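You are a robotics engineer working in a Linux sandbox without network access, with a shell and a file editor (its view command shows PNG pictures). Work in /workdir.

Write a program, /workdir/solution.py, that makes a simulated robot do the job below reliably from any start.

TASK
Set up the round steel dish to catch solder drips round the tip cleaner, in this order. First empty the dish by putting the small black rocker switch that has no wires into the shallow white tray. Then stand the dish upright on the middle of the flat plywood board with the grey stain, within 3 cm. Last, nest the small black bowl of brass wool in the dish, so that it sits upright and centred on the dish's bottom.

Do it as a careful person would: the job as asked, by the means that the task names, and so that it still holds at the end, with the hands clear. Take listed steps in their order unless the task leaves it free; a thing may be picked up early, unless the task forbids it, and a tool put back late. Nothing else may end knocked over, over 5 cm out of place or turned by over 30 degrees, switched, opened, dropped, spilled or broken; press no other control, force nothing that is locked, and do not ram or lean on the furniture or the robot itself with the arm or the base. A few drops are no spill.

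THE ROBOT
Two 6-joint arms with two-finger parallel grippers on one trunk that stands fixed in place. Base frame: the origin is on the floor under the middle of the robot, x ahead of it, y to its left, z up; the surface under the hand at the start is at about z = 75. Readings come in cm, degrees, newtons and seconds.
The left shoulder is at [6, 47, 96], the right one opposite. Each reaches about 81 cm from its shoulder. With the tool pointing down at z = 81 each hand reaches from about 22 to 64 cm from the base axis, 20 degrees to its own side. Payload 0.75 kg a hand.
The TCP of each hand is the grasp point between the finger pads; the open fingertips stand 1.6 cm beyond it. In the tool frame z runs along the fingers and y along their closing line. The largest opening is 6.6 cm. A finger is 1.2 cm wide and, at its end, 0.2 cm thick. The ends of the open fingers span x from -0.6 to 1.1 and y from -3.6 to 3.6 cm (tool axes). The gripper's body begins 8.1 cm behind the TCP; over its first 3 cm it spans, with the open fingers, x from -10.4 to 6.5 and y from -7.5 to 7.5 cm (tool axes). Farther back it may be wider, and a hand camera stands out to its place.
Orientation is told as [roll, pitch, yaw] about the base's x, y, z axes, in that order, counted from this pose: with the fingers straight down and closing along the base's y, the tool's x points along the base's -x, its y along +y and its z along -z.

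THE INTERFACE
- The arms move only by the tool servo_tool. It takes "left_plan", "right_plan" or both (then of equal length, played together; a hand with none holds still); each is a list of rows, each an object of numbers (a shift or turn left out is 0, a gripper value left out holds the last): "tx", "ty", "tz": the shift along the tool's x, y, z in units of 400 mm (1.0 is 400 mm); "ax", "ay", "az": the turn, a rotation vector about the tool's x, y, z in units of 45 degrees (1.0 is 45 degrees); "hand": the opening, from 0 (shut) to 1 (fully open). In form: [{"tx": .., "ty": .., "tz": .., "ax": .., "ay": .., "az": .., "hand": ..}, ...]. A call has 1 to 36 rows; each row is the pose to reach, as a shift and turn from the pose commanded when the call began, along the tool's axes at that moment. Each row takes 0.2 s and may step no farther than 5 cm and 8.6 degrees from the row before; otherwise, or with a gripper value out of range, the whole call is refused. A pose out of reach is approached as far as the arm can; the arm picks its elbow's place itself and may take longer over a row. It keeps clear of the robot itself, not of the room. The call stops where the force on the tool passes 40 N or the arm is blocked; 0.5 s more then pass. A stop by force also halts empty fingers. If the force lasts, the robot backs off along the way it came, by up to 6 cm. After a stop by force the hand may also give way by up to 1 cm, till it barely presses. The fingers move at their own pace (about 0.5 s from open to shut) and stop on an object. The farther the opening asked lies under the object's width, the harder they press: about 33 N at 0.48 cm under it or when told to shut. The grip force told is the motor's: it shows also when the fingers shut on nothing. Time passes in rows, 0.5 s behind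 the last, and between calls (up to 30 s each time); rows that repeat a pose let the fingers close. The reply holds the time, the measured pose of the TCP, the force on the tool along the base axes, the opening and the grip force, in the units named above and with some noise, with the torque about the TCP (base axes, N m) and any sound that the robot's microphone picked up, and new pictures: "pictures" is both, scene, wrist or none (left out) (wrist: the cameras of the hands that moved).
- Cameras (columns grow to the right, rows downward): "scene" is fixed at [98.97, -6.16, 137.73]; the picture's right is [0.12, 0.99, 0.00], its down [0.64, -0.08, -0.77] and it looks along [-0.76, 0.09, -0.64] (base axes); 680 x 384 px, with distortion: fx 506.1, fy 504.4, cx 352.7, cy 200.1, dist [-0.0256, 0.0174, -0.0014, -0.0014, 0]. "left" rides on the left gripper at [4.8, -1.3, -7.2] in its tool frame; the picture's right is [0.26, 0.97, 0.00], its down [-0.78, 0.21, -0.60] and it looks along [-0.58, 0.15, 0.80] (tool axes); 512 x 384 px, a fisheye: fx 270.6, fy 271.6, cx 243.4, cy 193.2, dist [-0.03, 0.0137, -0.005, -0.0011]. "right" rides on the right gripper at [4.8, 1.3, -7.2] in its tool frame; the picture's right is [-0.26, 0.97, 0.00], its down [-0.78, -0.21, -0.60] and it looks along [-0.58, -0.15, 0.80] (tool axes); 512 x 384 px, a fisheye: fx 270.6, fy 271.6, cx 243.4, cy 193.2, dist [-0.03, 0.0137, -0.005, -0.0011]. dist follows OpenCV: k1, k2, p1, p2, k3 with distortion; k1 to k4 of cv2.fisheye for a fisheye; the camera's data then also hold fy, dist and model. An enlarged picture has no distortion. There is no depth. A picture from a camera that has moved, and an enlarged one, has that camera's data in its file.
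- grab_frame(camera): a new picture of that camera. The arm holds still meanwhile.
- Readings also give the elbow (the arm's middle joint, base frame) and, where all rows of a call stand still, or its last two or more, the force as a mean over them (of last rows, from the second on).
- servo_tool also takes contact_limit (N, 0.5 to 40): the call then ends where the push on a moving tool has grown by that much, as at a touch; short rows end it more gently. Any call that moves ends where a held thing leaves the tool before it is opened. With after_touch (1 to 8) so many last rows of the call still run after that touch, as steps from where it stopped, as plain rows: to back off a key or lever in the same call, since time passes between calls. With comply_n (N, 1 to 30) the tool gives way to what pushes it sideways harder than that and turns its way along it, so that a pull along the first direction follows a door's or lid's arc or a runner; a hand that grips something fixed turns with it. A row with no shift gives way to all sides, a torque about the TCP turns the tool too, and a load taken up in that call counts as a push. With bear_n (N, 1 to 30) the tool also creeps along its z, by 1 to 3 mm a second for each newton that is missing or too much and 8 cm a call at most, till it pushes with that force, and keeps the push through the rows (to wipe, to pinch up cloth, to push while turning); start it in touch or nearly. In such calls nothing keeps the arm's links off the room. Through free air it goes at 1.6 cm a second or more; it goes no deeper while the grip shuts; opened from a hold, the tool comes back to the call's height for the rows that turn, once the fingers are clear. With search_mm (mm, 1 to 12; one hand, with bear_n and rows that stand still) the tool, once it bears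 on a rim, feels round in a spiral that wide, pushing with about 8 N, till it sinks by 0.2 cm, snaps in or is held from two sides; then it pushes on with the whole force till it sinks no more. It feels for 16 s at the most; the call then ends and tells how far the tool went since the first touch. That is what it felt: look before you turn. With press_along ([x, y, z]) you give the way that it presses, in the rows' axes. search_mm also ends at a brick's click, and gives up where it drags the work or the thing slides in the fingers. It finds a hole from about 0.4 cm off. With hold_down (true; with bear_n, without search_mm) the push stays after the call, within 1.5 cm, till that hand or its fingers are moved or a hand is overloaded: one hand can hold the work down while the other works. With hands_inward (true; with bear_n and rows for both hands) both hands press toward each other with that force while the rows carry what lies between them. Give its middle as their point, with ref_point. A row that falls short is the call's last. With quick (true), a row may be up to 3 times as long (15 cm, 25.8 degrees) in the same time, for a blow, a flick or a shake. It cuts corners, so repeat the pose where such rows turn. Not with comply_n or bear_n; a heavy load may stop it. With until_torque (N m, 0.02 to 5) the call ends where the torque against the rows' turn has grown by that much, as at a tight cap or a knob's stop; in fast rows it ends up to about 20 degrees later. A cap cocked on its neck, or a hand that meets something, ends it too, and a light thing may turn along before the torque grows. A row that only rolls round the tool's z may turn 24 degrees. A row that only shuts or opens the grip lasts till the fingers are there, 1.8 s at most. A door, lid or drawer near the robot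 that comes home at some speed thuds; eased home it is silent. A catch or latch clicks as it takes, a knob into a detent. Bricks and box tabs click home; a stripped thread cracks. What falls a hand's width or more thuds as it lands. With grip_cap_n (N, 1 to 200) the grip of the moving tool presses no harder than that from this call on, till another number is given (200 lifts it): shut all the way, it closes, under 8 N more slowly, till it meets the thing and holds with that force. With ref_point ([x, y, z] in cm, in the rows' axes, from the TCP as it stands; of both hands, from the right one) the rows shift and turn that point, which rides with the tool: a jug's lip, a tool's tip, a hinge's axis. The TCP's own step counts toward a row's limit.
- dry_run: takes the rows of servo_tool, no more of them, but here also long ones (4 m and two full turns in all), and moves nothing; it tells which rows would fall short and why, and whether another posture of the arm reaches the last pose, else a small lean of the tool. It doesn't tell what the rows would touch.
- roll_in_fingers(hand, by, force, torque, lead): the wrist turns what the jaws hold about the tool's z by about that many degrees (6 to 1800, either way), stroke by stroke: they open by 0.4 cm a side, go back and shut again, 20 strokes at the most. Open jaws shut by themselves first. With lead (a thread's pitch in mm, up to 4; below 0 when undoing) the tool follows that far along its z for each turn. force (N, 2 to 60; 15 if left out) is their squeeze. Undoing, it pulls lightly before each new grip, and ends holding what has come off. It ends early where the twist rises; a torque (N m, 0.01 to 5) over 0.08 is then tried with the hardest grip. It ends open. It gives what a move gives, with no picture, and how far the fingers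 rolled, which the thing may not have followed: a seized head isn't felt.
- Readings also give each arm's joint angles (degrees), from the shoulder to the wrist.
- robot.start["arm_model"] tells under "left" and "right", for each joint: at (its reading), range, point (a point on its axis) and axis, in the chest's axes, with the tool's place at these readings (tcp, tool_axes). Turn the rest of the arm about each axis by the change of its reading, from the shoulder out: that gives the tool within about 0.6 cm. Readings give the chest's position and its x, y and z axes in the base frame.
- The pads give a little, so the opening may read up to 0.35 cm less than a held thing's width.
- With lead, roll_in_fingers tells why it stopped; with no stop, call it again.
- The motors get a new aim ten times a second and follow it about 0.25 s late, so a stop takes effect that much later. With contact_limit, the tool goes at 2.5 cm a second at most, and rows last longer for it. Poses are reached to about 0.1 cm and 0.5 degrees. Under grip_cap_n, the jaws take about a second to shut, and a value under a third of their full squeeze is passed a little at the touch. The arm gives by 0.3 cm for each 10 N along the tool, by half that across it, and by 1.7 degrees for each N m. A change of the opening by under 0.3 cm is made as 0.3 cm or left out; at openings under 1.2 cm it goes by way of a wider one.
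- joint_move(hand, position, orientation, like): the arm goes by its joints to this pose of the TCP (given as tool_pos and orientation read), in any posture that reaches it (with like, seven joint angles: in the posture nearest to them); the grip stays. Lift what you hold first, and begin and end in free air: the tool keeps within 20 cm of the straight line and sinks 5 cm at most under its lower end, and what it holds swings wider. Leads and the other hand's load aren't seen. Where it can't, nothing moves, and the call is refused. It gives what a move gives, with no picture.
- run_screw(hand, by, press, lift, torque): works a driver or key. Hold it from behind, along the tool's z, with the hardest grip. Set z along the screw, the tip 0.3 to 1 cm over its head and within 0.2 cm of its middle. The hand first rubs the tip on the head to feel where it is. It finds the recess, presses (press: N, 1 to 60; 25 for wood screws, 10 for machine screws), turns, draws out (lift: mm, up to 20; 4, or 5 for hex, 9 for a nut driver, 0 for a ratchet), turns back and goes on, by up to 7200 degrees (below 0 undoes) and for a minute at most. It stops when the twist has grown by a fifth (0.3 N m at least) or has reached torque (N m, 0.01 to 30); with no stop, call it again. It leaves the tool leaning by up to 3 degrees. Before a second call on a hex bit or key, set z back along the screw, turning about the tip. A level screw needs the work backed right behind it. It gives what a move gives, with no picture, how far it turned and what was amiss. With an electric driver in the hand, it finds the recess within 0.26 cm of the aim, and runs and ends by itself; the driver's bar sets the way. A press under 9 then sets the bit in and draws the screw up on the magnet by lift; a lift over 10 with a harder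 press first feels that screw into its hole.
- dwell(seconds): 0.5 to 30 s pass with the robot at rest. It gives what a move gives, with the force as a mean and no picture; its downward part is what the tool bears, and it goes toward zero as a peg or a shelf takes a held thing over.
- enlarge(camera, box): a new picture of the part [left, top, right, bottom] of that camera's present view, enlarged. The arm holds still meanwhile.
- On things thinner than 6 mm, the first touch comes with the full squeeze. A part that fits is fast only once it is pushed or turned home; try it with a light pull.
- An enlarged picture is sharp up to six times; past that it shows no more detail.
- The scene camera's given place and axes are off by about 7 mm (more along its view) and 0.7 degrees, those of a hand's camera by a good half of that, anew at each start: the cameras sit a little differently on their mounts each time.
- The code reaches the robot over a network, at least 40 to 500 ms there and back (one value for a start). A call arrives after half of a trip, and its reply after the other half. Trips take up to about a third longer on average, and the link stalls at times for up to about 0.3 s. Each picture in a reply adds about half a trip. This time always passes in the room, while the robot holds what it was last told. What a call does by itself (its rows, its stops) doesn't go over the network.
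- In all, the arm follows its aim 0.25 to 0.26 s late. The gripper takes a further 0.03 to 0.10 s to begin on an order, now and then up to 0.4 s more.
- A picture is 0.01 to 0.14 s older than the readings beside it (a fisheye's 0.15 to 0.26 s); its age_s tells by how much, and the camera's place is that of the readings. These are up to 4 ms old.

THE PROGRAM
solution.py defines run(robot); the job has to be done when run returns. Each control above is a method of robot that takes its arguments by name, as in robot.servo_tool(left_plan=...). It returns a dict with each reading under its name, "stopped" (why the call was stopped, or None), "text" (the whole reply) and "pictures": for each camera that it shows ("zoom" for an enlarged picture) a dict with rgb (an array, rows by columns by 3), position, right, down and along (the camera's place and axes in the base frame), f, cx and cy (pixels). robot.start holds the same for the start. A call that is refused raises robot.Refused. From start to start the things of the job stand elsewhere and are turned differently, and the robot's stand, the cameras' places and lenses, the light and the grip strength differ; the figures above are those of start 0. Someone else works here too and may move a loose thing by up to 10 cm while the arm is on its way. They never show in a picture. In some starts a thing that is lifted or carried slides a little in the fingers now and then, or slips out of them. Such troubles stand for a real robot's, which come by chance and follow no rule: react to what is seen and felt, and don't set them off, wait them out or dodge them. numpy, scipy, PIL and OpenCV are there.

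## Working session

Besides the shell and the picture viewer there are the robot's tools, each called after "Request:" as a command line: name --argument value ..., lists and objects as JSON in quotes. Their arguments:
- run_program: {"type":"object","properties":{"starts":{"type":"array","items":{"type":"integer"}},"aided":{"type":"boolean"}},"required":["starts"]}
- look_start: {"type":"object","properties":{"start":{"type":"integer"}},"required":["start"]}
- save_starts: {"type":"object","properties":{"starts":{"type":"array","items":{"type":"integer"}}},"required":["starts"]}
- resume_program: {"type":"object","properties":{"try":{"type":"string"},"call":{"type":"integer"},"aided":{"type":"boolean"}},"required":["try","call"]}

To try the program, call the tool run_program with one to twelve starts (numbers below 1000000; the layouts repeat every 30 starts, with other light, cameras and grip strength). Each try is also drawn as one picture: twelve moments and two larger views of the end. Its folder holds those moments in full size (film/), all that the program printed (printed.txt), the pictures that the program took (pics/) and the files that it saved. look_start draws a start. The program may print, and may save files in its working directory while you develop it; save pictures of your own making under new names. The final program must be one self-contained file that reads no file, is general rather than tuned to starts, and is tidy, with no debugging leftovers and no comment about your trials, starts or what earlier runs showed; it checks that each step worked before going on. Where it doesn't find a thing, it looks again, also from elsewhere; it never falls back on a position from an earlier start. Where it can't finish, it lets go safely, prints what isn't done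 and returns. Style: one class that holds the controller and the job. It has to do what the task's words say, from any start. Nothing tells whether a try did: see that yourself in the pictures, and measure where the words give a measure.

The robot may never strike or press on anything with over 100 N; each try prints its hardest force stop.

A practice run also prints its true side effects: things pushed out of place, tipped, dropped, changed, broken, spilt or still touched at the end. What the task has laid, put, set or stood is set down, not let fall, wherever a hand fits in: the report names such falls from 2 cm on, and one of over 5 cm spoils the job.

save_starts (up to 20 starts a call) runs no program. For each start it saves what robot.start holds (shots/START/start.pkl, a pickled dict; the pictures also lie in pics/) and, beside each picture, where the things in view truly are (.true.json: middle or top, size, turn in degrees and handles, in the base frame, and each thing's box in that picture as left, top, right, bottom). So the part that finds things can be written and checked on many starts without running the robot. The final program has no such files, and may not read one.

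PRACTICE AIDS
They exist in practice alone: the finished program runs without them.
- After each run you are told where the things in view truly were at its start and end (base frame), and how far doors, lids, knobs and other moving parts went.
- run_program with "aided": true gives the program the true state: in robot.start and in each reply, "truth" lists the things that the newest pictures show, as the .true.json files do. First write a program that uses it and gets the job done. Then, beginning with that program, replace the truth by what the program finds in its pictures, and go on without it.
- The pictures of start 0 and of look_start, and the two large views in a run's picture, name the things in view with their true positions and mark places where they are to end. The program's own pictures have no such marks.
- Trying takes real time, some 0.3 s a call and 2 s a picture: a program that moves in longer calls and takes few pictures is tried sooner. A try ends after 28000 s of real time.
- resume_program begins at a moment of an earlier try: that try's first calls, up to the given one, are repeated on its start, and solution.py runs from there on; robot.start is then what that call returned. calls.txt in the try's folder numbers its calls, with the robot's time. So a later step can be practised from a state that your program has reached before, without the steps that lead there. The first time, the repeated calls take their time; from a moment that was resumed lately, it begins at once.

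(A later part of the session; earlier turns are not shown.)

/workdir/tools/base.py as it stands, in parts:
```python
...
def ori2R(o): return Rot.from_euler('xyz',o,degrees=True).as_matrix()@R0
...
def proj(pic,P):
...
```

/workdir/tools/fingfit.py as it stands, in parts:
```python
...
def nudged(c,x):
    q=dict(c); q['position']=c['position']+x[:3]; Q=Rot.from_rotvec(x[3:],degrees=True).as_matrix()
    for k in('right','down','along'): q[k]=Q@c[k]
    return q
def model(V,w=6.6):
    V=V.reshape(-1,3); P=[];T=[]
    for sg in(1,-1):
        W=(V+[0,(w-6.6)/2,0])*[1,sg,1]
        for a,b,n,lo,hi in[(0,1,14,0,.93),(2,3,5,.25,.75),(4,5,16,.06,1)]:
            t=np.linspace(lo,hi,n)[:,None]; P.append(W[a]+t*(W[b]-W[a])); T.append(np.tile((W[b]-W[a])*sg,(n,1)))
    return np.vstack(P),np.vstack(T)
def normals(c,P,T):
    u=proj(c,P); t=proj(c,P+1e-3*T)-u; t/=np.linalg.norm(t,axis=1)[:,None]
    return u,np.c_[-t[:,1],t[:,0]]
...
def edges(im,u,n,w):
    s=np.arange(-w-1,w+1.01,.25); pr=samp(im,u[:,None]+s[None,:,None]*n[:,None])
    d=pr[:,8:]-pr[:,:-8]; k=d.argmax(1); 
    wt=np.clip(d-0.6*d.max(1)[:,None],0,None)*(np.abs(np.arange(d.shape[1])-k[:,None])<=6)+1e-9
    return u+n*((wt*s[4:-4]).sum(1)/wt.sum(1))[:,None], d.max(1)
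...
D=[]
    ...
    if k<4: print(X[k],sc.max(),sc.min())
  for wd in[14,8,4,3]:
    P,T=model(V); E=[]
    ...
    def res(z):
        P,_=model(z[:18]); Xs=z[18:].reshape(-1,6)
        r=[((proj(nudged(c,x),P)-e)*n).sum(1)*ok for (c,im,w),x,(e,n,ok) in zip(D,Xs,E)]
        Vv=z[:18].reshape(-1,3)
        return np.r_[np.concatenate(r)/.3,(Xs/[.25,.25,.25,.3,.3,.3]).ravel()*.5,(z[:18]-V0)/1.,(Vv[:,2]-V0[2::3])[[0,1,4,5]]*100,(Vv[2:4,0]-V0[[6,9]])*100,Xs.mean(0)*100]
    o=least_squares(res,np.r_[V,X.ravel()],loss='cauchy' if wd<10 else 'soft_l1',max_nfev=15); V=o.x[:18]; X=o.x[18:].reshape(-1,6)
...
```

View /workdir/view/a.png

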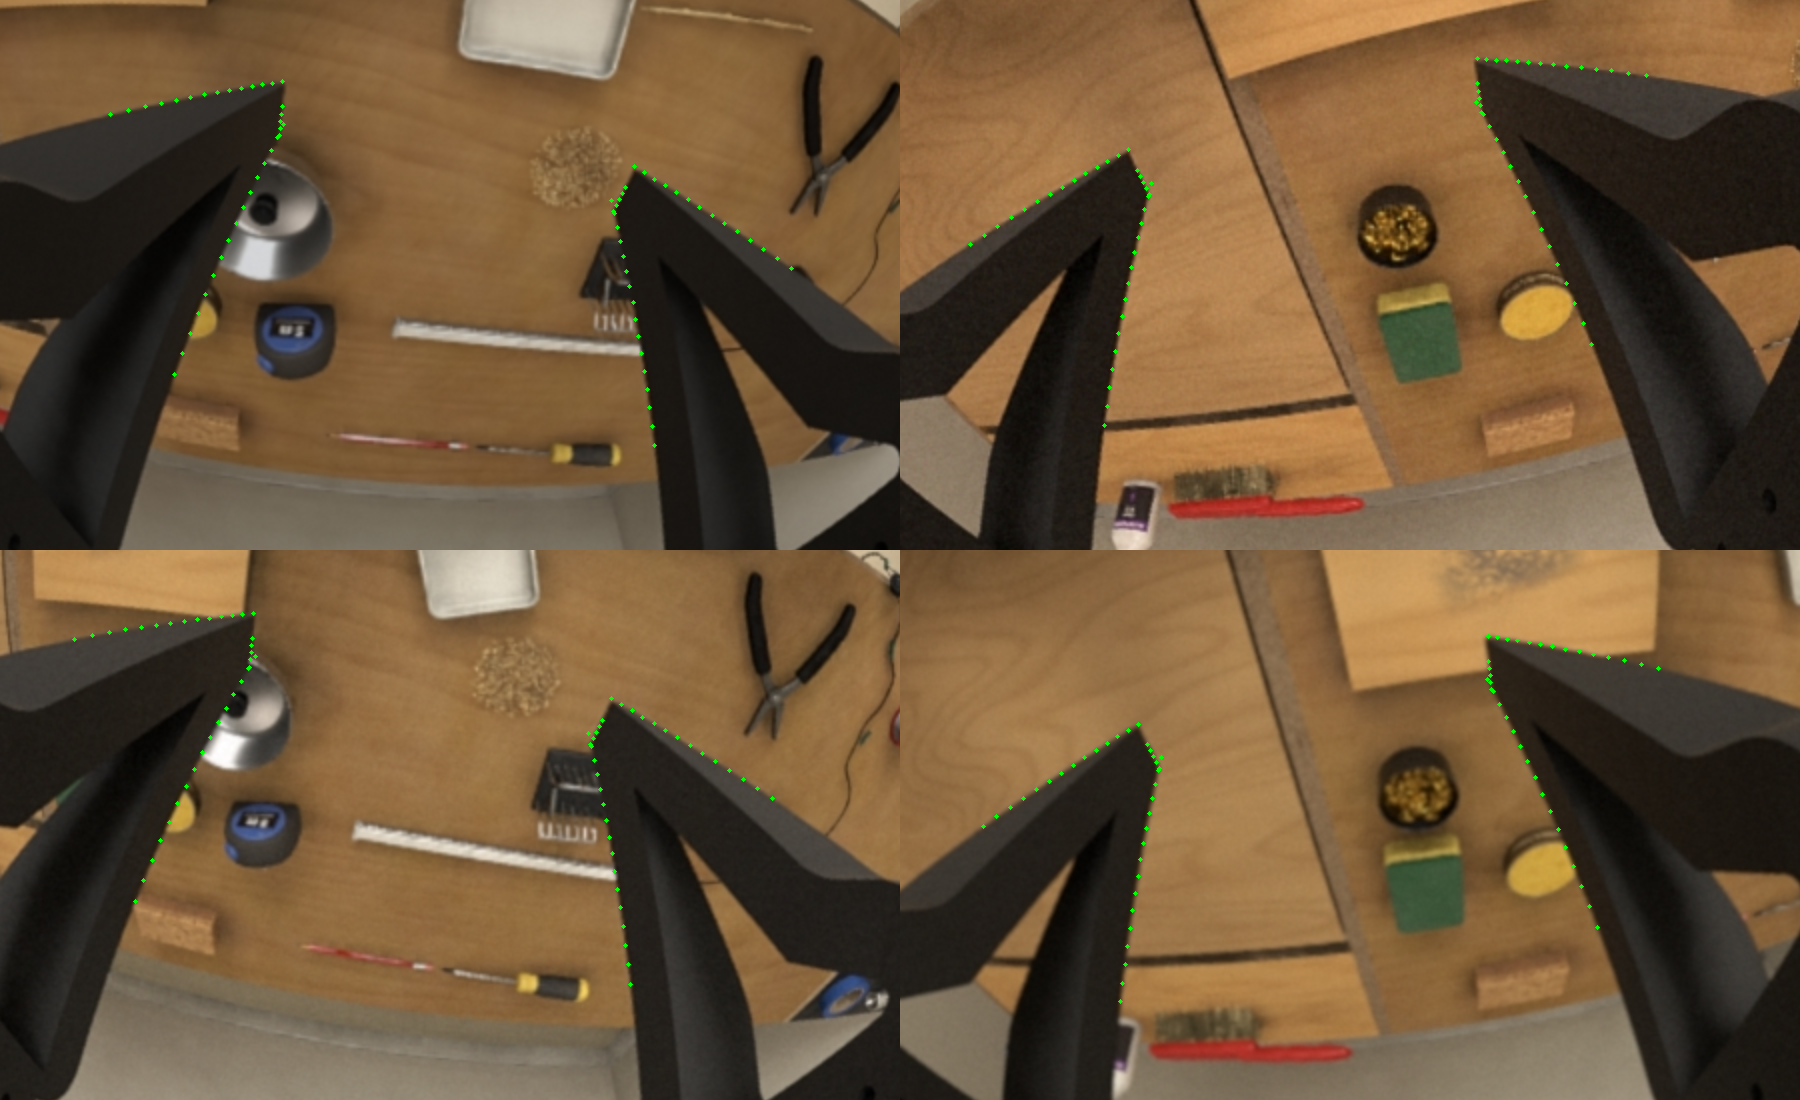

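```bash
cd /workdir; sed -i 's/^V=np.array(.*/V=np.array([[1.6,5.02,-2.0],[0.86,3.57,1.6],[.85,3.3,1.66],[-.15,3.3,1.66],[-.15,3.3,1.6],[-1.78,3.73,-3.]]).ravel()/; s/Xs.mean(0)\*100\]/Xs.mean(0)*100,(Vv[2:5,1]-3.3)*3000]/; s/for wd in\[14,8,4,3\]/for wd in[10,4,3,3]/' tools/fingfit.py; python3 tools/fingfit.py | tail -18
cat > /tmp/b.py <<'E'
import sys; sys.path.insert(0,'/workdir/tools')
from fing import *
X=np.load('view/fing.npz')['X']
start,log=pickle.load(open('runs/002_start0/log.pkl','rb'))
def cal(pic,last,h):
    x=X[0 if h=='left' else 1]; p=np.array(last[h+'_tool_pos']); R=ori2R(last[h+'_orientation'])
    q=dict(pic); q['position']=p+R@(np.array([4.8,1.3 if h=='right' else -1.3,-7.2])+x[:3]); Q=R@Rot.from_rotvec(x[3:],degrees=True).as_matrix()@R.T
    for k in('right','down','along'): q[k]=Q@pic[k]
    return q
a=np.radians(np.arange(0,360,6))
def circ(c,r,z): return np.c_[c[0]+r*np.cos(a),c[1]+r*np.sin(a),0*a+z]
out=[]
for tag,cam,r,last in log:
    if cam=='zoom' and tag in('dish1','dish2','bowl1','bowl3'):
        h='left' if tag[0]=='d' else 'right'; c=cal(r['pictures']['zoom'],last,h)
        im=cv2.resize(c['rgb'],None,fx=1.75,fy=1.75)
        B=(53.5,-13.8) if tag=='bowl1' else (53.5,-7.6)
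        L=[circ((53,5),5.45,79.1),circ((53,5),4.6,75),circ((53,5),1.15,77.45)[::3],circ((53,5),1.0,75.4)[::3]] if tag[0]=='d' else [circ(B,3.0,77.8),circ(B,3.0,75)]
        for P in L:
            for u in proj(c,P): cv2.circle(im,tuple(int(v) for v in (u+.5)*1.75),1,(0,255,0),-1)
        out.append(im)
cv2.imwrite('view/a.png',np.vstack([np.hstack(out[:2]),np.hstack(out[2:])])[...,::-1])
E
python3 /tmp/b.py
```

```text
 [-0.155  3.3    1.698]
 [-1.816  3.749 -2.996]] [-0.001  0.028  0.057 -0.052 -0.     0.019] [0.337 0.27  0.338 0.15  0.088 0.182]
3 0.06662794987701215 
 [[ 1.587  5.049 -1.989]
 [ 0.838  3.599  1.604]
 [ 0.851  3.3    1.687]
 [-0.149  3.3    1.703]
 [-0.147  3.3    1.695]
 [-1.788  3.738 -2.996]] [-0.     0.018  0.015 -0.103  0.    -0.011] [0.33  0.256 0.34  0.241 0.238 0.221]
[ 0.027  0.028 -0.022 -0.099  0.009 -0.041] [-0.027  0.007  0.052 -0.107 -0.008  0.02 ]
[[-0.221 -0.277  0.285 -0.184 -0.21   0.26 ]
 [-0.686  0.341  0.029 -0.606  0.289 -0.081]
 [-0.464  0.278  0.232 -0.345 -0.103 -0.034]
 [-0.165  0.317  0.287 -0.345 -0.059  0.053]
 [-0.525 -0.175  0.648 -0.042 -0.245  0.2  ]
 [-0.158 -0.14   0.159  0.175 -0.093 -0.193]
 [-0.394  0.418  0.17  -0.299 -0.175 -0.362]
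 [ 0.887  0.03  -0.171 -0.28   0.104 -0.179]]
```

View /workdir/view/a.png

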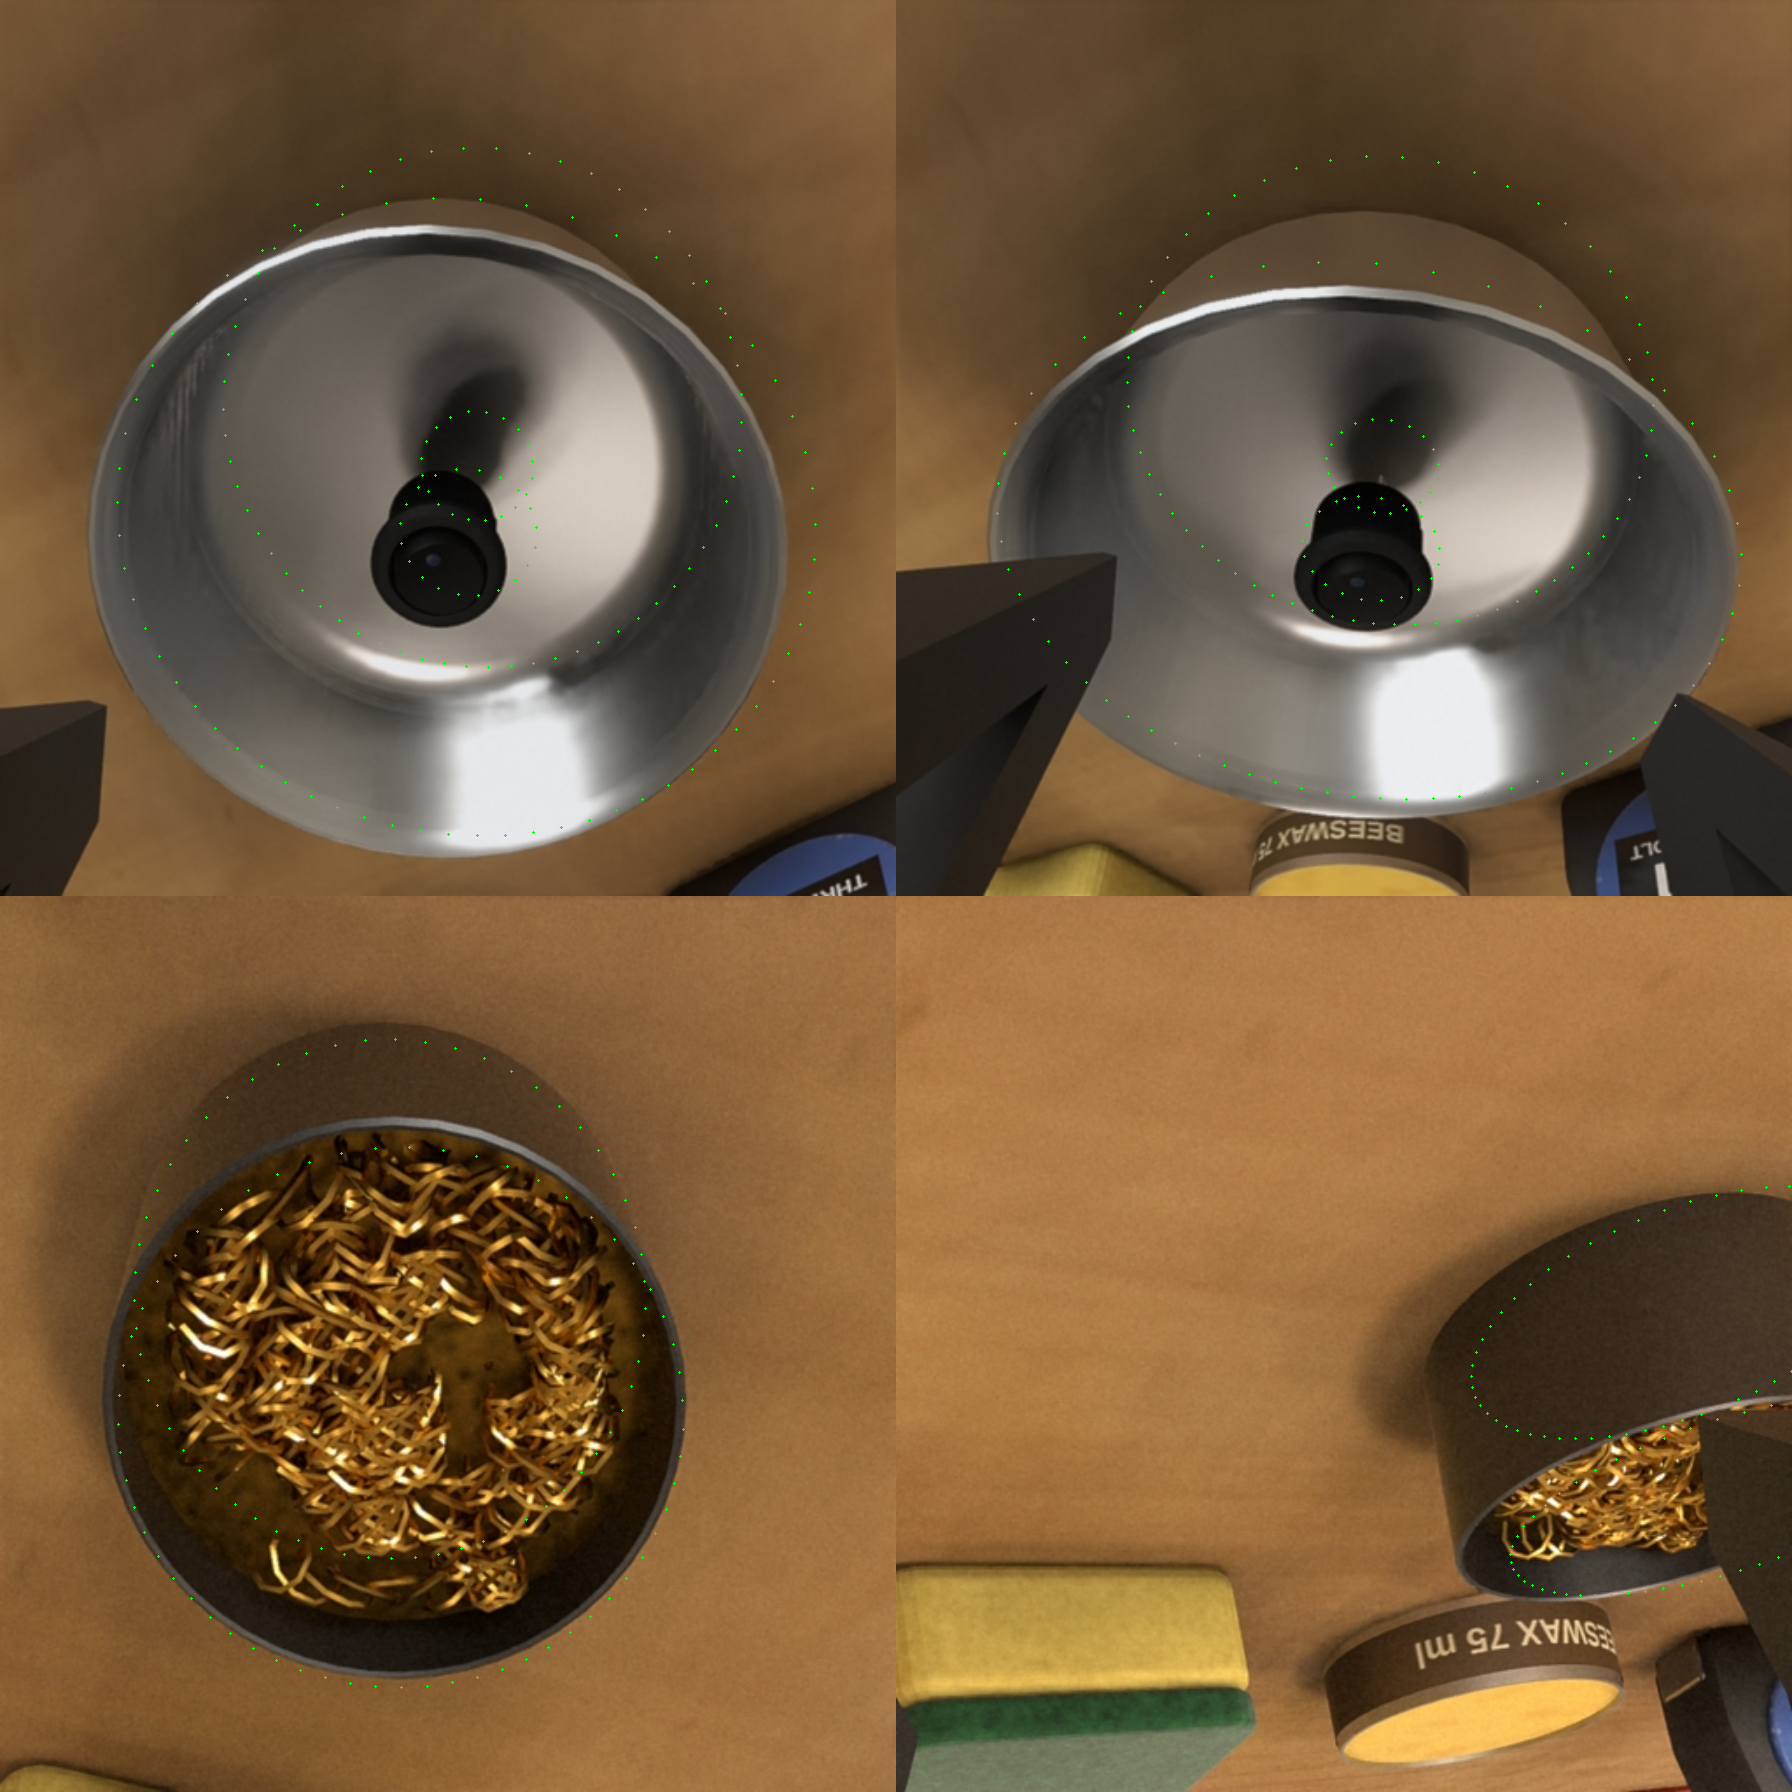

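```bash
cd /workdir; cat > /tmp/b.py <<'E'
import sys,json; sys.path.insert(0,'/workdir/tools')
from fingfit import *
Z=np.load('view/fing.npz'); X=Z['X']; V=Z['V']
def cal(pic,last,h,x):
    p=np.array(last[h+'_tool_pos']); R=ori2R(last[h+'_orientation'])
    q=dict(pic); q['position']=p+R@(np.array([4.8,1.3 if h=='right' else -1.3,-7.2])+x[:3]); Q=R@Rot.from_rotvec(x[3:],degrees=True).as_matrix()@R.T
    for k in('right','down','along'): q[k]=Q@pic[k]
    return q,p,R
a=np.radians(np.arange(0,360,10))
def circ(c,r,z): return np.c_[c[0]+r*np.cos(a),c[1]+r*np.sin(a),0*a+z]
def rect(t,z):
    y=np.radians(t['yaw']); e=np.array([np.cos(y),np.sin(y)]); f=np.array([-e[1],e[0]]); A,B=t['size'][0]/2,t['size'][1]/2
    s=np.linspace(-1,1,9); P=[np.array(t['centre'][:2])+A*u*e+B*v*f for u,v in [(k,m) for k in s for m in(-1,1)]+[(m,k) for k in s for m in(-1,1)]]
    return np.c_[P,np.full(len(P),z)]
out=[]
for i in [0,3,4]:
  s=pickle.load(open(f'shots/{i}/start.pkl','rb')); T={}
  for c in ['scene','left','right']:
    for t in json.load(open(f'shots/{i}/pics/000_{c}.true.json'))['things']:
        if 'centre' in t: T[t['name']]=t
  for k,h in enumerate(['left','right']):
    c,p,R=cal(s['pictures'][h],s,h,X[2*i+k]); im=cv2.resize(c['rgb'],None,fx=2,fy=2)
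    for P in [circ(T['steel dish']['centre'],5.45,79.1),circ(T['brass wool tip cleaner']['centre'],3,77.8)[::2],rect(T['sleeve tray'],76.6),rect(T['plywood offcut'],76.8)]:
        for u in proj(c,P): cv2.circle(im,tuple(int(v) for v in (u+.5)*2),1,(0,255,0),-1)
    out.append(im[:560,60:960])
cv2.imwrite('view/a.png',np.vstack([np.hstack(out[k:k+2]) for k in(0,2,4)])[...,::-1])
start,log=pickle.load(open('runs/002_start0/log.pkl','rb'))
out=[]
for tag,cam,r,last in log:
    if tag=='dish2':
        c,p,R=cal(r['pictures'][cam],last,'left',X[0]); im=cv2.resize(c['rgb'],None,fx=1.75,fy=1.75)
        for P in [circ((53,5),5.45,79.1),p+model(V)[0]@R.T]:
            for u in proj(c,P): cv2.circle(im,tuple(int(v) for v in (u+.5)*1.75),1,(0,255,0),-1)
        out.append(im[:672])
cv2.imwrite('view/b.png',np.hstack(out)[...,::-1])
E
python3 /tmp/b.py
```

```text
(no output)
```

View /workdir/view/a.png

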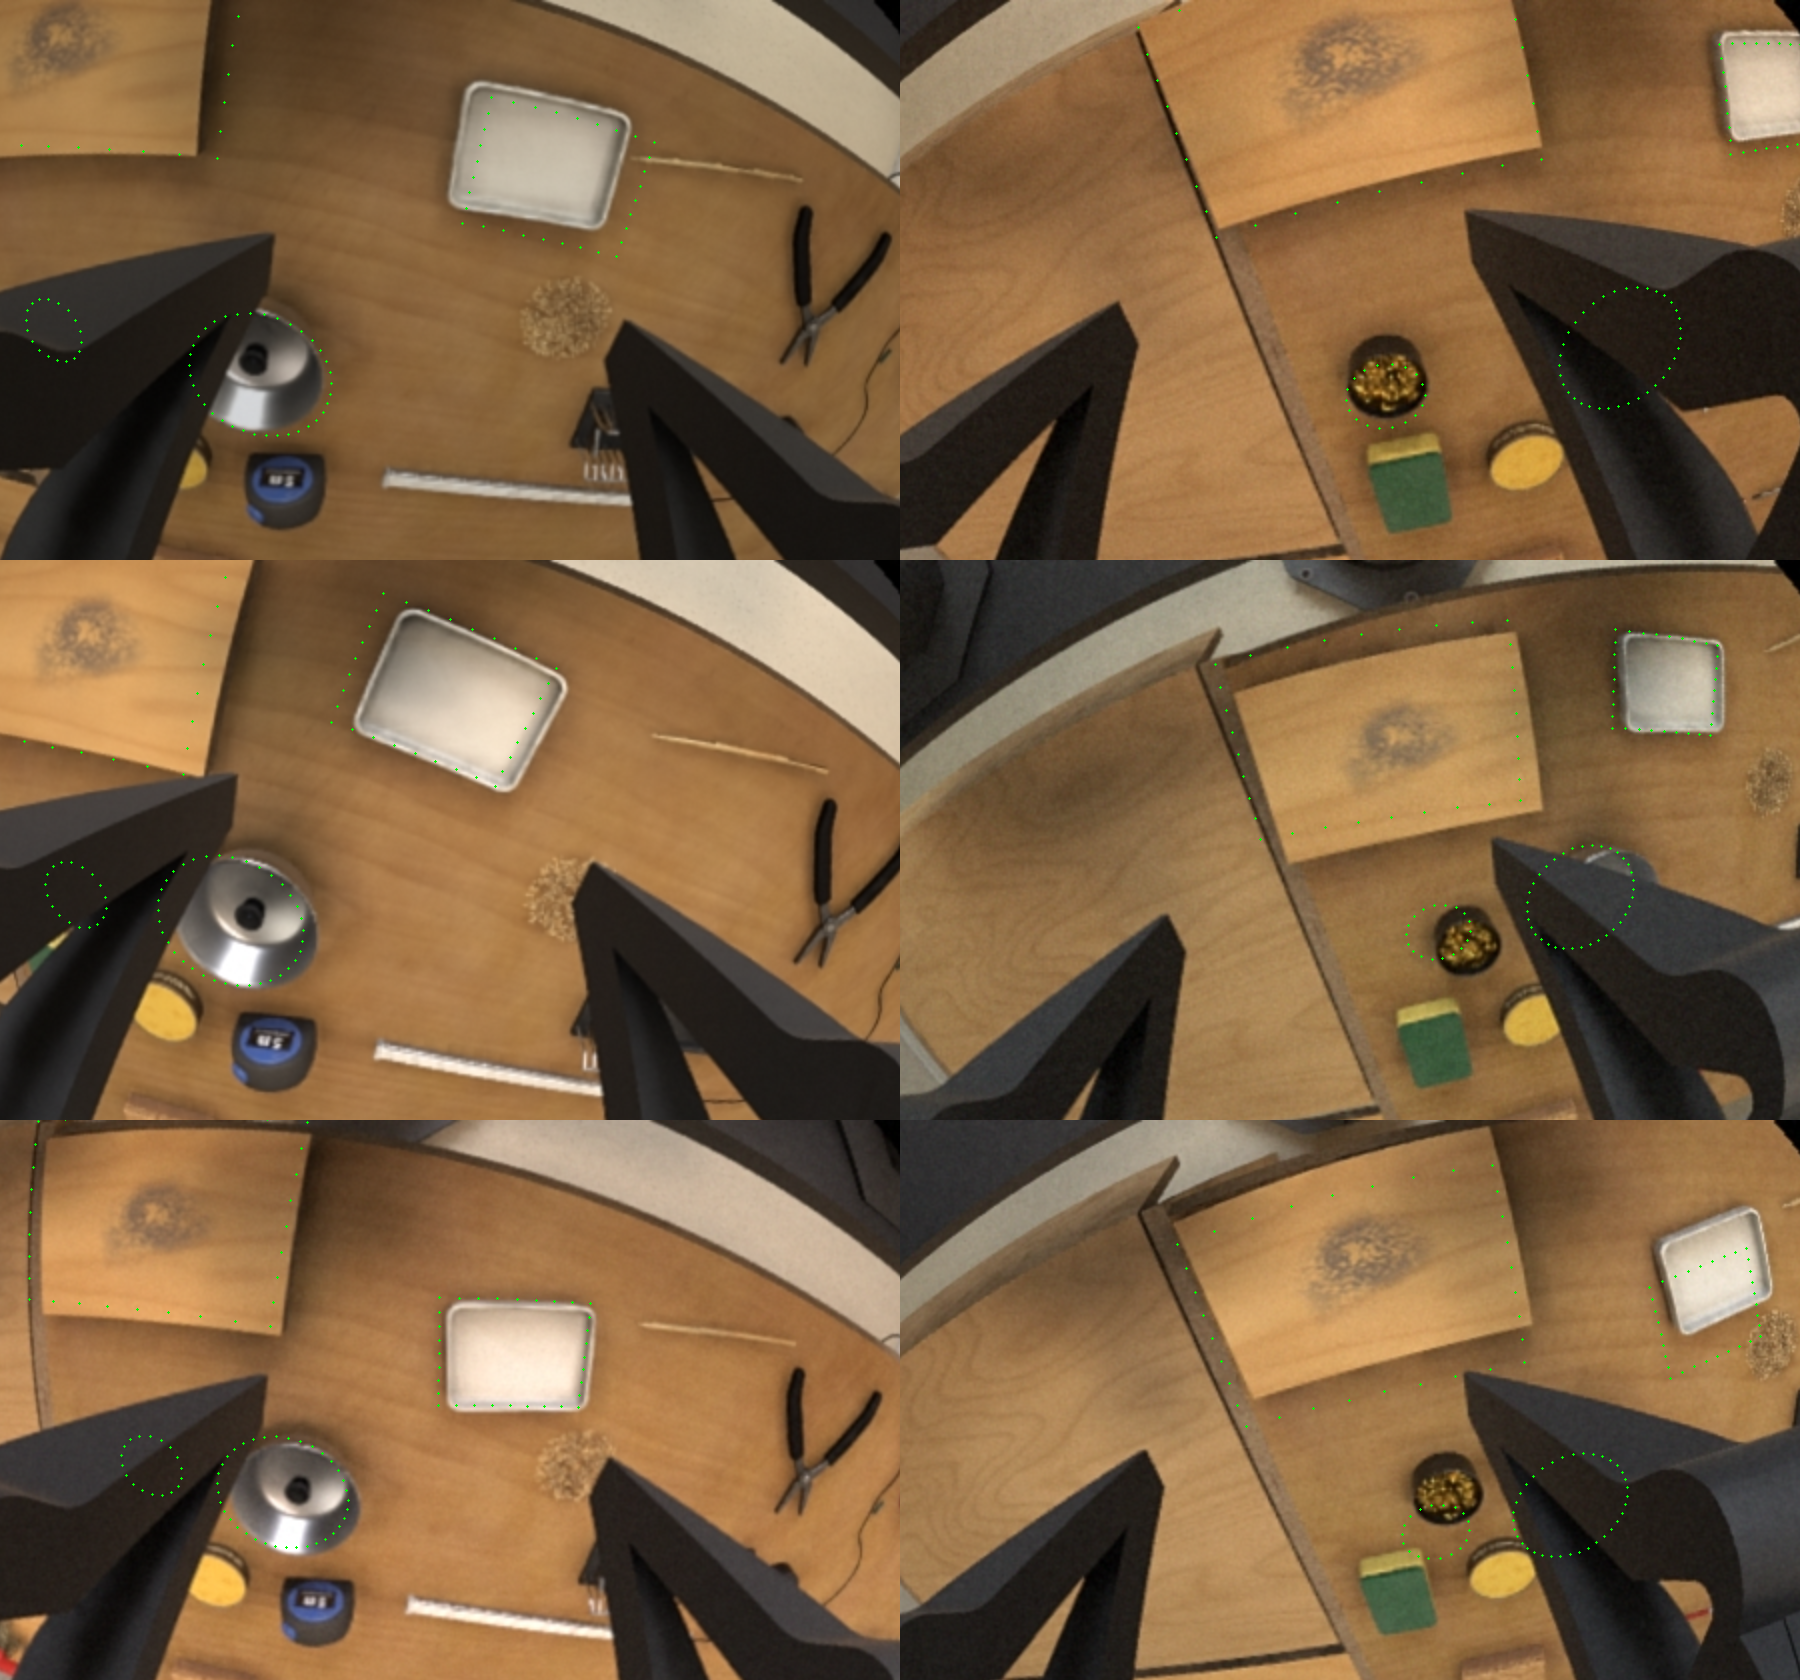

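View /workdir/view/b.png

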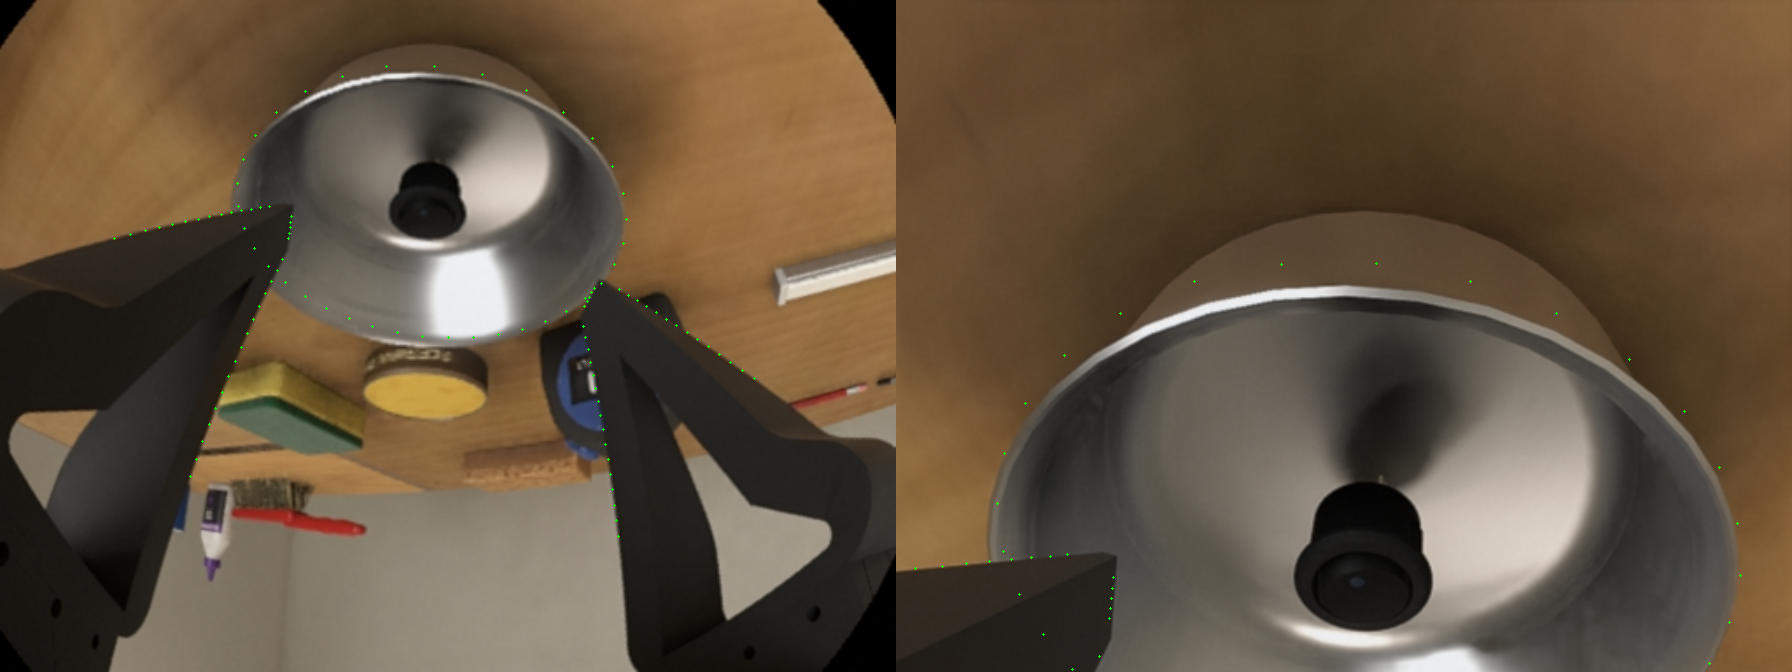

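```bash
cd /workdir; cat > /tmp/c.py <<'E'
import sys,json; sys.path.insert(0,'/workdir/tools')
from fingfit import *
Z=np.load('view/fing.npz'); X=Z['X']
def corners(t):
    y=np.radians(t['yaw']); e=np.array([np.cos(y),np.sin(y),0]); f=np.array([-e[1],e[0],0]); A,B,C=np.array(t['size'])/2
    return np.array([np.array(t['centre'])+u*A*e+v*B*f+w*C*np.array([0,0,1]) for u in(-1,1) for v in(-1,1) for w in(-1,1)])
for i in range(8):
  s=pickle.load(open(f'shots/{i}/start.pkl','rb'))
  for k,h in enumerate(['left','right','scene']):
    T=[t for t in json.load(open(f'shots/{i}/pics/000_{h}.true.json'))['things'] if 'box' in t and t['name'] in('spare rocker switch','steel dish','brass wool tip cleaner','wax tin','sleeve tray')]
    c=s['pictures'][h]
    print(i,h,[(t['name'][:9],np.round(proj(c,t['centre'])-np.array(t['box']).reshape(2,2).mean(0),1).tolist()) for t in T], X[2*i+k] if k<2 else '')
E
python3 /tmp/c.py; cat shots/4/pics/000_right.true.json; cat shots/4/pics/000_right.json
```

```text
0 left [('spare roc', [3.7, 0.3]), ('steel dis', [-4.1, -0.9]), ('sleeve tr', [3.1, 11.8]), ('wax tin', [-10.0, -5.4])] [-0.221 -0.277  0.285 -0.184 -0.21   0.26 ]
0 right [('brass woo', [1.6, 4.9]), ('sleeve tr', [5.2, 10.2]), ('wax tin', [0.8, 4.2])] [-0.686  0.341  0.029 -0.606  0.289 -0.081]
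0 scene [('spare roc', [-10.7, -0.2]), ('steel dis', [-11.6, 0.2]), ('brass woo', [-9.5, -1.6]), ('sleeve tr', [-11.7, -2.6]), ('wax tin', [-10.5, 14.4])] 
1 left [('spare roc', [-5.4, -6.9]), ('steel dis', [-11.8, -8.1]), ('sleeve tr', [-2.9, -2.0]), ('wax tin', [-15.4, -9.0])] [-0.464  0.278  0.232 -0.345 -0.103 -0.034]
1 right [('brass woo', [11.6, 2.3]), ('sleeve tr', [4.8, -4.0]), ('wax tin', [13.9, -0.5])] [-0.165  0.317  0.287 -0.345 -0.059  0.053]
1 scene [('spare roc', [2.1, 1.5]), ('steel dis', [1.6, 2.3]), ('brass woo', [0.5, -1.2]), ('sleeve tr', [3.4, -1.1]), ('wax tin', [-0.1, 9.2])] 
2 left [('spare roc', [7.4, 12.3]), ('steel dis', [0.8, 12.2]), ('brass woo', [8.7, 26.6]), ('sleeve tr', [1.0, 13.4]), ('wax tin', [-4.3, 8.5])] [-0.525 -0.175  0.648 -0.042 -0.245  0.2  ]
2 right [('brass woo', [-6.7, -4.8]), ('sleeve tr', [6.7, 7.7]), ('wax tin', [-8.7, -1.9])] [-0.158 -0.14   0.159  0.175 -0.093 -0.193]
2 scene [('spare roc', [2.2, 5.8]), ('steel dis', [1.0, 7.3]), ('brass woo', [2.3, 4.9]), ('sleeve tr', [1.0, 5.0]), ('wax tin', [2.4, 5.9])] 
3 left [('spare roc', [-2.1, -1.7]), ('steel dis', [-2.4, -1.4]), ('sleeve tr', [-7.7, -3.0]), ('wax tin', [-4.0, 0.9])] [-0.394  0.418  0.17  -0.299 -0.175 -0.362]
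3 right [('steel dis', [-19.3, 6.9]), ('brass woo', [-14.5, -13.7]), ('sleeve tr', [-3.8, -6.1]), ('wax tin', [-14.2, -11.8])] [ 0.887  0.03  -0.171 -0.28   0.104 -0.179]
3 scene [('spare roc', [2.0, 5.5]), ('steel dis', [1.5, 5.5]), ('brass woo', [3.3, 4.4]), ('sleeve tr', [0.2, 3.2]), ('wax tin', [3.9, 18.8])] 
4 left [('spare roc', [-5.9, -8.5]), ('steel dis', [-6.0, -8.8]), ('sleeve tr', [-6.6, -4.6])] [ 0.229 -0.214  0.173 -0.312  0.077  0.043]
4 right [('brass woo', [-3.0, 15.1]), ('sleeve tr', [0.7, 20.0])] [ 0.428  0.43  -0.547 -0.215 -0.04  -0.353]
4 scene [('spare roc', [-1.4, 13.0]), ('steel dis', [-2.0, 13.7]), ('brass woo', [-1.8, 11.3]), ('sleeve tr', [-2.3, 8.9])] 
5 left [('steel dis', [-11.9, -13.9]), ('brass woo', [5.3, -3.3]), ('sleeve tr', [10.3, -0.2])] [ 0.453  0.052 -0.217 -0.136  0.077  0.181]
5 right [('spare roc', [-7.4, -8.7]), ('steel dis', [-2.7, -9.6]), ('brass woo', [-5.0, -7.1]), ('sleeve tr', [-2.7, -3.3])] [ 0.07  -0.167  0.27   0.184  0.043  0.139]
5 scene [('spare roc', [-5.5, 4.0]), ('steel dis', [-6.3, 4.5]), ('brass woo', [-5.0, 2.9]), ('sleeve tr', [-5.7, 0.0])] 
6 left [('spare roc', [-5.7, -5.9]), ('steel dis', [-9.7, -7.0]), ('sleeve tr', [-12.7, -10.3]), ('wax tin', [-12.6, -3.9])] [ 0.064  0.208 -0.232 -0.073 -0.006 -0.332]
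6 right [('brass woo', [2.4, -18.0]), ('sleeve tr', [4.9, -10.0]), ('wax tin', [1.3, -16.1])] [-0.531  0.334  0.733 -0.069 -0.046  0.153]
6 scene [('spare roc', [-5.5, 3.3]), ('steel dis', [-6.2, 3.4]), ('brass woo', [-5.1, 1.0]), ('sleeve tr', [-3.9, 1.2]), ('wax tin', [-6.3, 0.9])] 
7 left [('steel dis', [-18.3, -12.4]), ('brass woo', [-5.6, 13.7]), ('sleeve tr', [-0.3, -7.4])] [-0.003  0.504 -0.589  0.345  0.139 -0.102]
7 right [('spare roc', [6.1, -11.4]), ('steel dis', [9.5, -11.3]), ('brass woo', [6.7, -7.9]), ('sleeve tr', [9.5, -4.3]), ('wax tin', [7.7, -8.9])] [ 0.004 -0.267 -0.124  0.032 -0.122 -0.002]
7 scene [('spare roc', [6.2, -1.3]), ('steel dis', [5.9, -0.1]), ('brass woo', [7.9, -1.6]), ('sleeve tr', [5.9, -4.7]), ('wax tin', [7.4, -1.8])] 
{"time_s": 0.0, "things": [{"name": "spare rocker switch", "centre": [53.0, 10.0, 76.5], "size": [2.3, 2.3, 2.3], "yaw": -90.0, "tilt": 0, "foot_top_z": [75.4, 77.7]}, {"name": "sleeve tray", "top": [38.0, 24.8, 75.4], "size": [10.4, 7.9], "yaw": -75.0}, {"name": "steel dish", "centre": [53.0, 10.0, 77.0], "size": [11.0, 10.7, 4.1], "yaw": -90.0, "tilt": 0, "foot_top_z": [75.0, 79.1]}, {"name": "plywood offcut", "centre": [32.7, -4.1, 75.9], "size": [22.0, 15.0, 1.8], "yaw": -89.0, "tilt": 0, "foot_top_z": [75.0, 76.8], "box": [160, 2, 349, 142]}, {"name": "brass wool tip cleaner", "centre": [53.7, -2.1, 76.4], "size": [6.2, 6.0, 2.8], "yaw": -58.0, "tilt": 0, "foot_top_z": [75.0, 77.8], "box": [285, 165, 322, 204]}, {"name": "sleeve tray", "centre": [38.0, 24.8, 75.8], "size": [11.0, 8.5, 1.6], "yaw": -75.0, "tilt": 0, "foot_top_z": [75.0, 76.6], "box": [397, 24, 475, 119]}, {"name": "spare switch rocker", "centre": [53.0, 10.0, 77.6], "moves": "turns", "axis": [0.0, -1.0, 0.0], "pivot": [53.0, 10.0, 77.5], "now": -8.0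, "shut_open": [-8.0, 8.0]}, {"name": "wooden stick", "centre": [31.0, 41.0, 75.2], "size": [15.8, 0.4, 0.5], "yaw": -76.0, "tilt": 0, "foot_top_z": [75.0, 75.5], "box": [451, -5, 524, 73]}]}{"position": [23.74, -4.03, 113.44], "right": [0.2538, 0.9672, -0.0143], "down": [0.7818, -0.1965, 0.5919], "along": [0.5696, -0.1614, -0.806], "f": 270.6, "cx": 243.4, "cy": 193.2, "fy": 271.6, "dist": [-0.03, 0.0137, -0.005, -0.0011], "model": "fisheye", "age_s": 0.224}
```

```bash
cd /workdir; cat > /tmp/c.py <<'E'
import sys,json; sys.path.insert(0,'/workdir/tools')
from fingfit import *
Z=np.load('view/fing.npz'); X=Z['X']; V=Z['V']
c=D[0][0]; P,T=model(V); u,n=normals(c,P,T)
Jm=np.array([((proj(nudged(c,np.eye(6)[j]*1e-3),P)-u)*n).sum(1)/1e-3 for j in range(6)]).T
print('sigma for 0.15px noise',np.sqrt(np.diag(np.linalg.inv(Jm.T@Jm)))*.15)
U,S,Vt=np.linalg.svd(Jm,full_matrices=False); print(S); print(Vt)
for k in [0,1,7,9,13]:
    c,im,w=D[k]; u,n=normals(nudged(c,X[k]),P,T); e,st=edges(im,u,n,3); r=((e-u)*n).sum(1); print(k,np.round(r,1).tolist())
E
python3 /tmp/c.py
```

```text
sigma for 0.15px noise [0.005 0.009 0.006 0.044 0.044 0.032]
[178.182 168.841  41.639  11.4     3.385   2.812]
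[[ 0.665 -0.7    0.215  0.085  0.09   0.078]
 [-0.694 -0.689 -0.13   0.083 -0.086  0.11 ]
 [ 0.251 -0.071 -0.963 -0.032 -0.056 -0.02 ]
 [ 0.02   0.041  0.004 -0.575 -0.007  0.817]
 [-0.107 -0.    -0.085 -0.007  0.991  0.006]
 [-0.024 -0.17   0.045 -0.809 -0.001 -0.56 ]]
0 [1.4, 2.7, 0.0, 0.1, -0.1, -0.1, 0.0, 0.0, -0.1, -0.1, 0.1, 0.1, 0.0, -0.3, -0.1, 0.0, -0.0, -0.1, -0.2, 0.0, -0.0, 0.3, 2.8, 0.9, -0.6, -0.1, 0.7, 0.1, 0.0, 0.1, -0.0, 0.1, 0.0, 0.0, 0.1, -0.1, -0.2, -0.1, -0.0, 0.1, -0.1, 0.0, 0.2, -0.0, 0.1, -0.0, 0.1, -0.0, 0.1, -0.2, -0.1, 0.0, -0.0, 0.1, 0.6, 0.2, 0.1, 0.3, -0.1, -0.1, 0.2, -0.0, -0.0, 0.1, -0.4, -0.2, 0.0, 0.0, 0.0, 0.4]
1 [-0.1, -0.2, -0.0, 0.1, 0.1, -0.0, 0.0, 0.0, 0.1, 0.0, 0.1, 0.1, 0.1, 0.1, -0.2, -0.1, 0.0, -0.0, -0.1, 0.3, 0.1, -0.1, 0.1, 0.1, 0.0, 0.0, 0.0, 0.1, 0.1, 0.1, 1.9, 0.7, -0.1, -0.1, -0.2, 0.2, -0.0, 0.1, 0.0, 0.1, 0.1, -0.0, 0.2, 0.0, 0.1, -0.1, -0.1, -0.2, -0.2, -0.1, -0.1, 0.0, -0.0, -0.1, 0.0, 0.1, -0.0, 0.0, 0.2, -0.0, 0.1, 0.0, -0.0, 0.1, -0.0, 0.0, -0.0, 0.0, 0.2, -0.0]
7 [-0.1, 0.5, 0.3, -0.3, 0.1, -0.1, 0.1, -0.2, 0.1, 0.1, -0.1, 0.1, -0.1, -0.2, -0.0, 0.1, -0.0, -0.0, -0.1, 0.0, -0.1, 0.0, 0.1, -0.0, -0.0, 0.0, 0.0, -0.1, -0.1, 0.1, -0.1, -0.1, -0.0, -0.0, -0.0, -0.0, -0.1, -0.0, 0.0, -0.2, -0.0, 0.2, -0.2, -0.0, 0.0, 0.0, -0.2, -0.1, 0.1, 0.2, 0.2, 0.1, -0.0, 0.1, -0.1, -0.2, -0.1, 0.1, 0.0, 0.1, -0.0, 0.0, -0.0, -0.2, -0.1, 0.1, 0.0, 0.1, -0.0, 0.1]
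9 [-0.0, 0.2, 0.1, 0.2, 0.1, 0.1, -0.0, -0.1, 0.0, 0.1, -0.1, 0.1, -0.1, -0.1, -0.1, 0.0, -0.0, -0.1, -0.0, 0.1, -0.1, 0.2, 0.2, -0.1, 0.3, -0.0, 0.0, 0.1, 2.5, -0.1, 0.0, -0.1, 0.0, -0.1, 0.1, -0.1, -0.1, -0.0, -0.0, 0.0, -0.0, -0.0, 0.0, -0.0, 0.0, -0.1, 0.1, 0.0, 0.0, 0.0, 0.1, 0.1, 0.1, -0.0, -0.1, -0.0, -0.1, -0.1, -0.0, 0.1, -0.1, 0.0, 0.0, -0.0, 0.0, -0.0, 0.0, -0.2, 0.1, 0.0]
13 [-0.1, 0.0, 0.1, -0.2, 0.0, 0.1, 0.2, -0.3, 0.1, -0.1, 0.1, 0.1, -0.1, -0.0, -0.1, -0.1, -0.2, -0.3, -0.2, 0.1, 0.0, 0.1, 0.0, 0.1, 0.2, 0.0, 0.2, 0.1, 0.1, 0.1, 0.1, -0.1, -0.1, -0.0, -0.0, 0.1, -0.1, -0.0, 0.1, -0.1, 0.1, 0.1, 0.1, 0.1, 0.2, 0.0, 0.1, -0.2, -0.4, 0.1, -0.1, -0.1, -0.0, -0.2, -0.1, 0.0, -0.0, -0.1, -0.1, -0.0, -0.0, -0.0, 0.0, 0.0, -0.0, 0.0, -0.1, 0.3, 0.0, -0.0]
```

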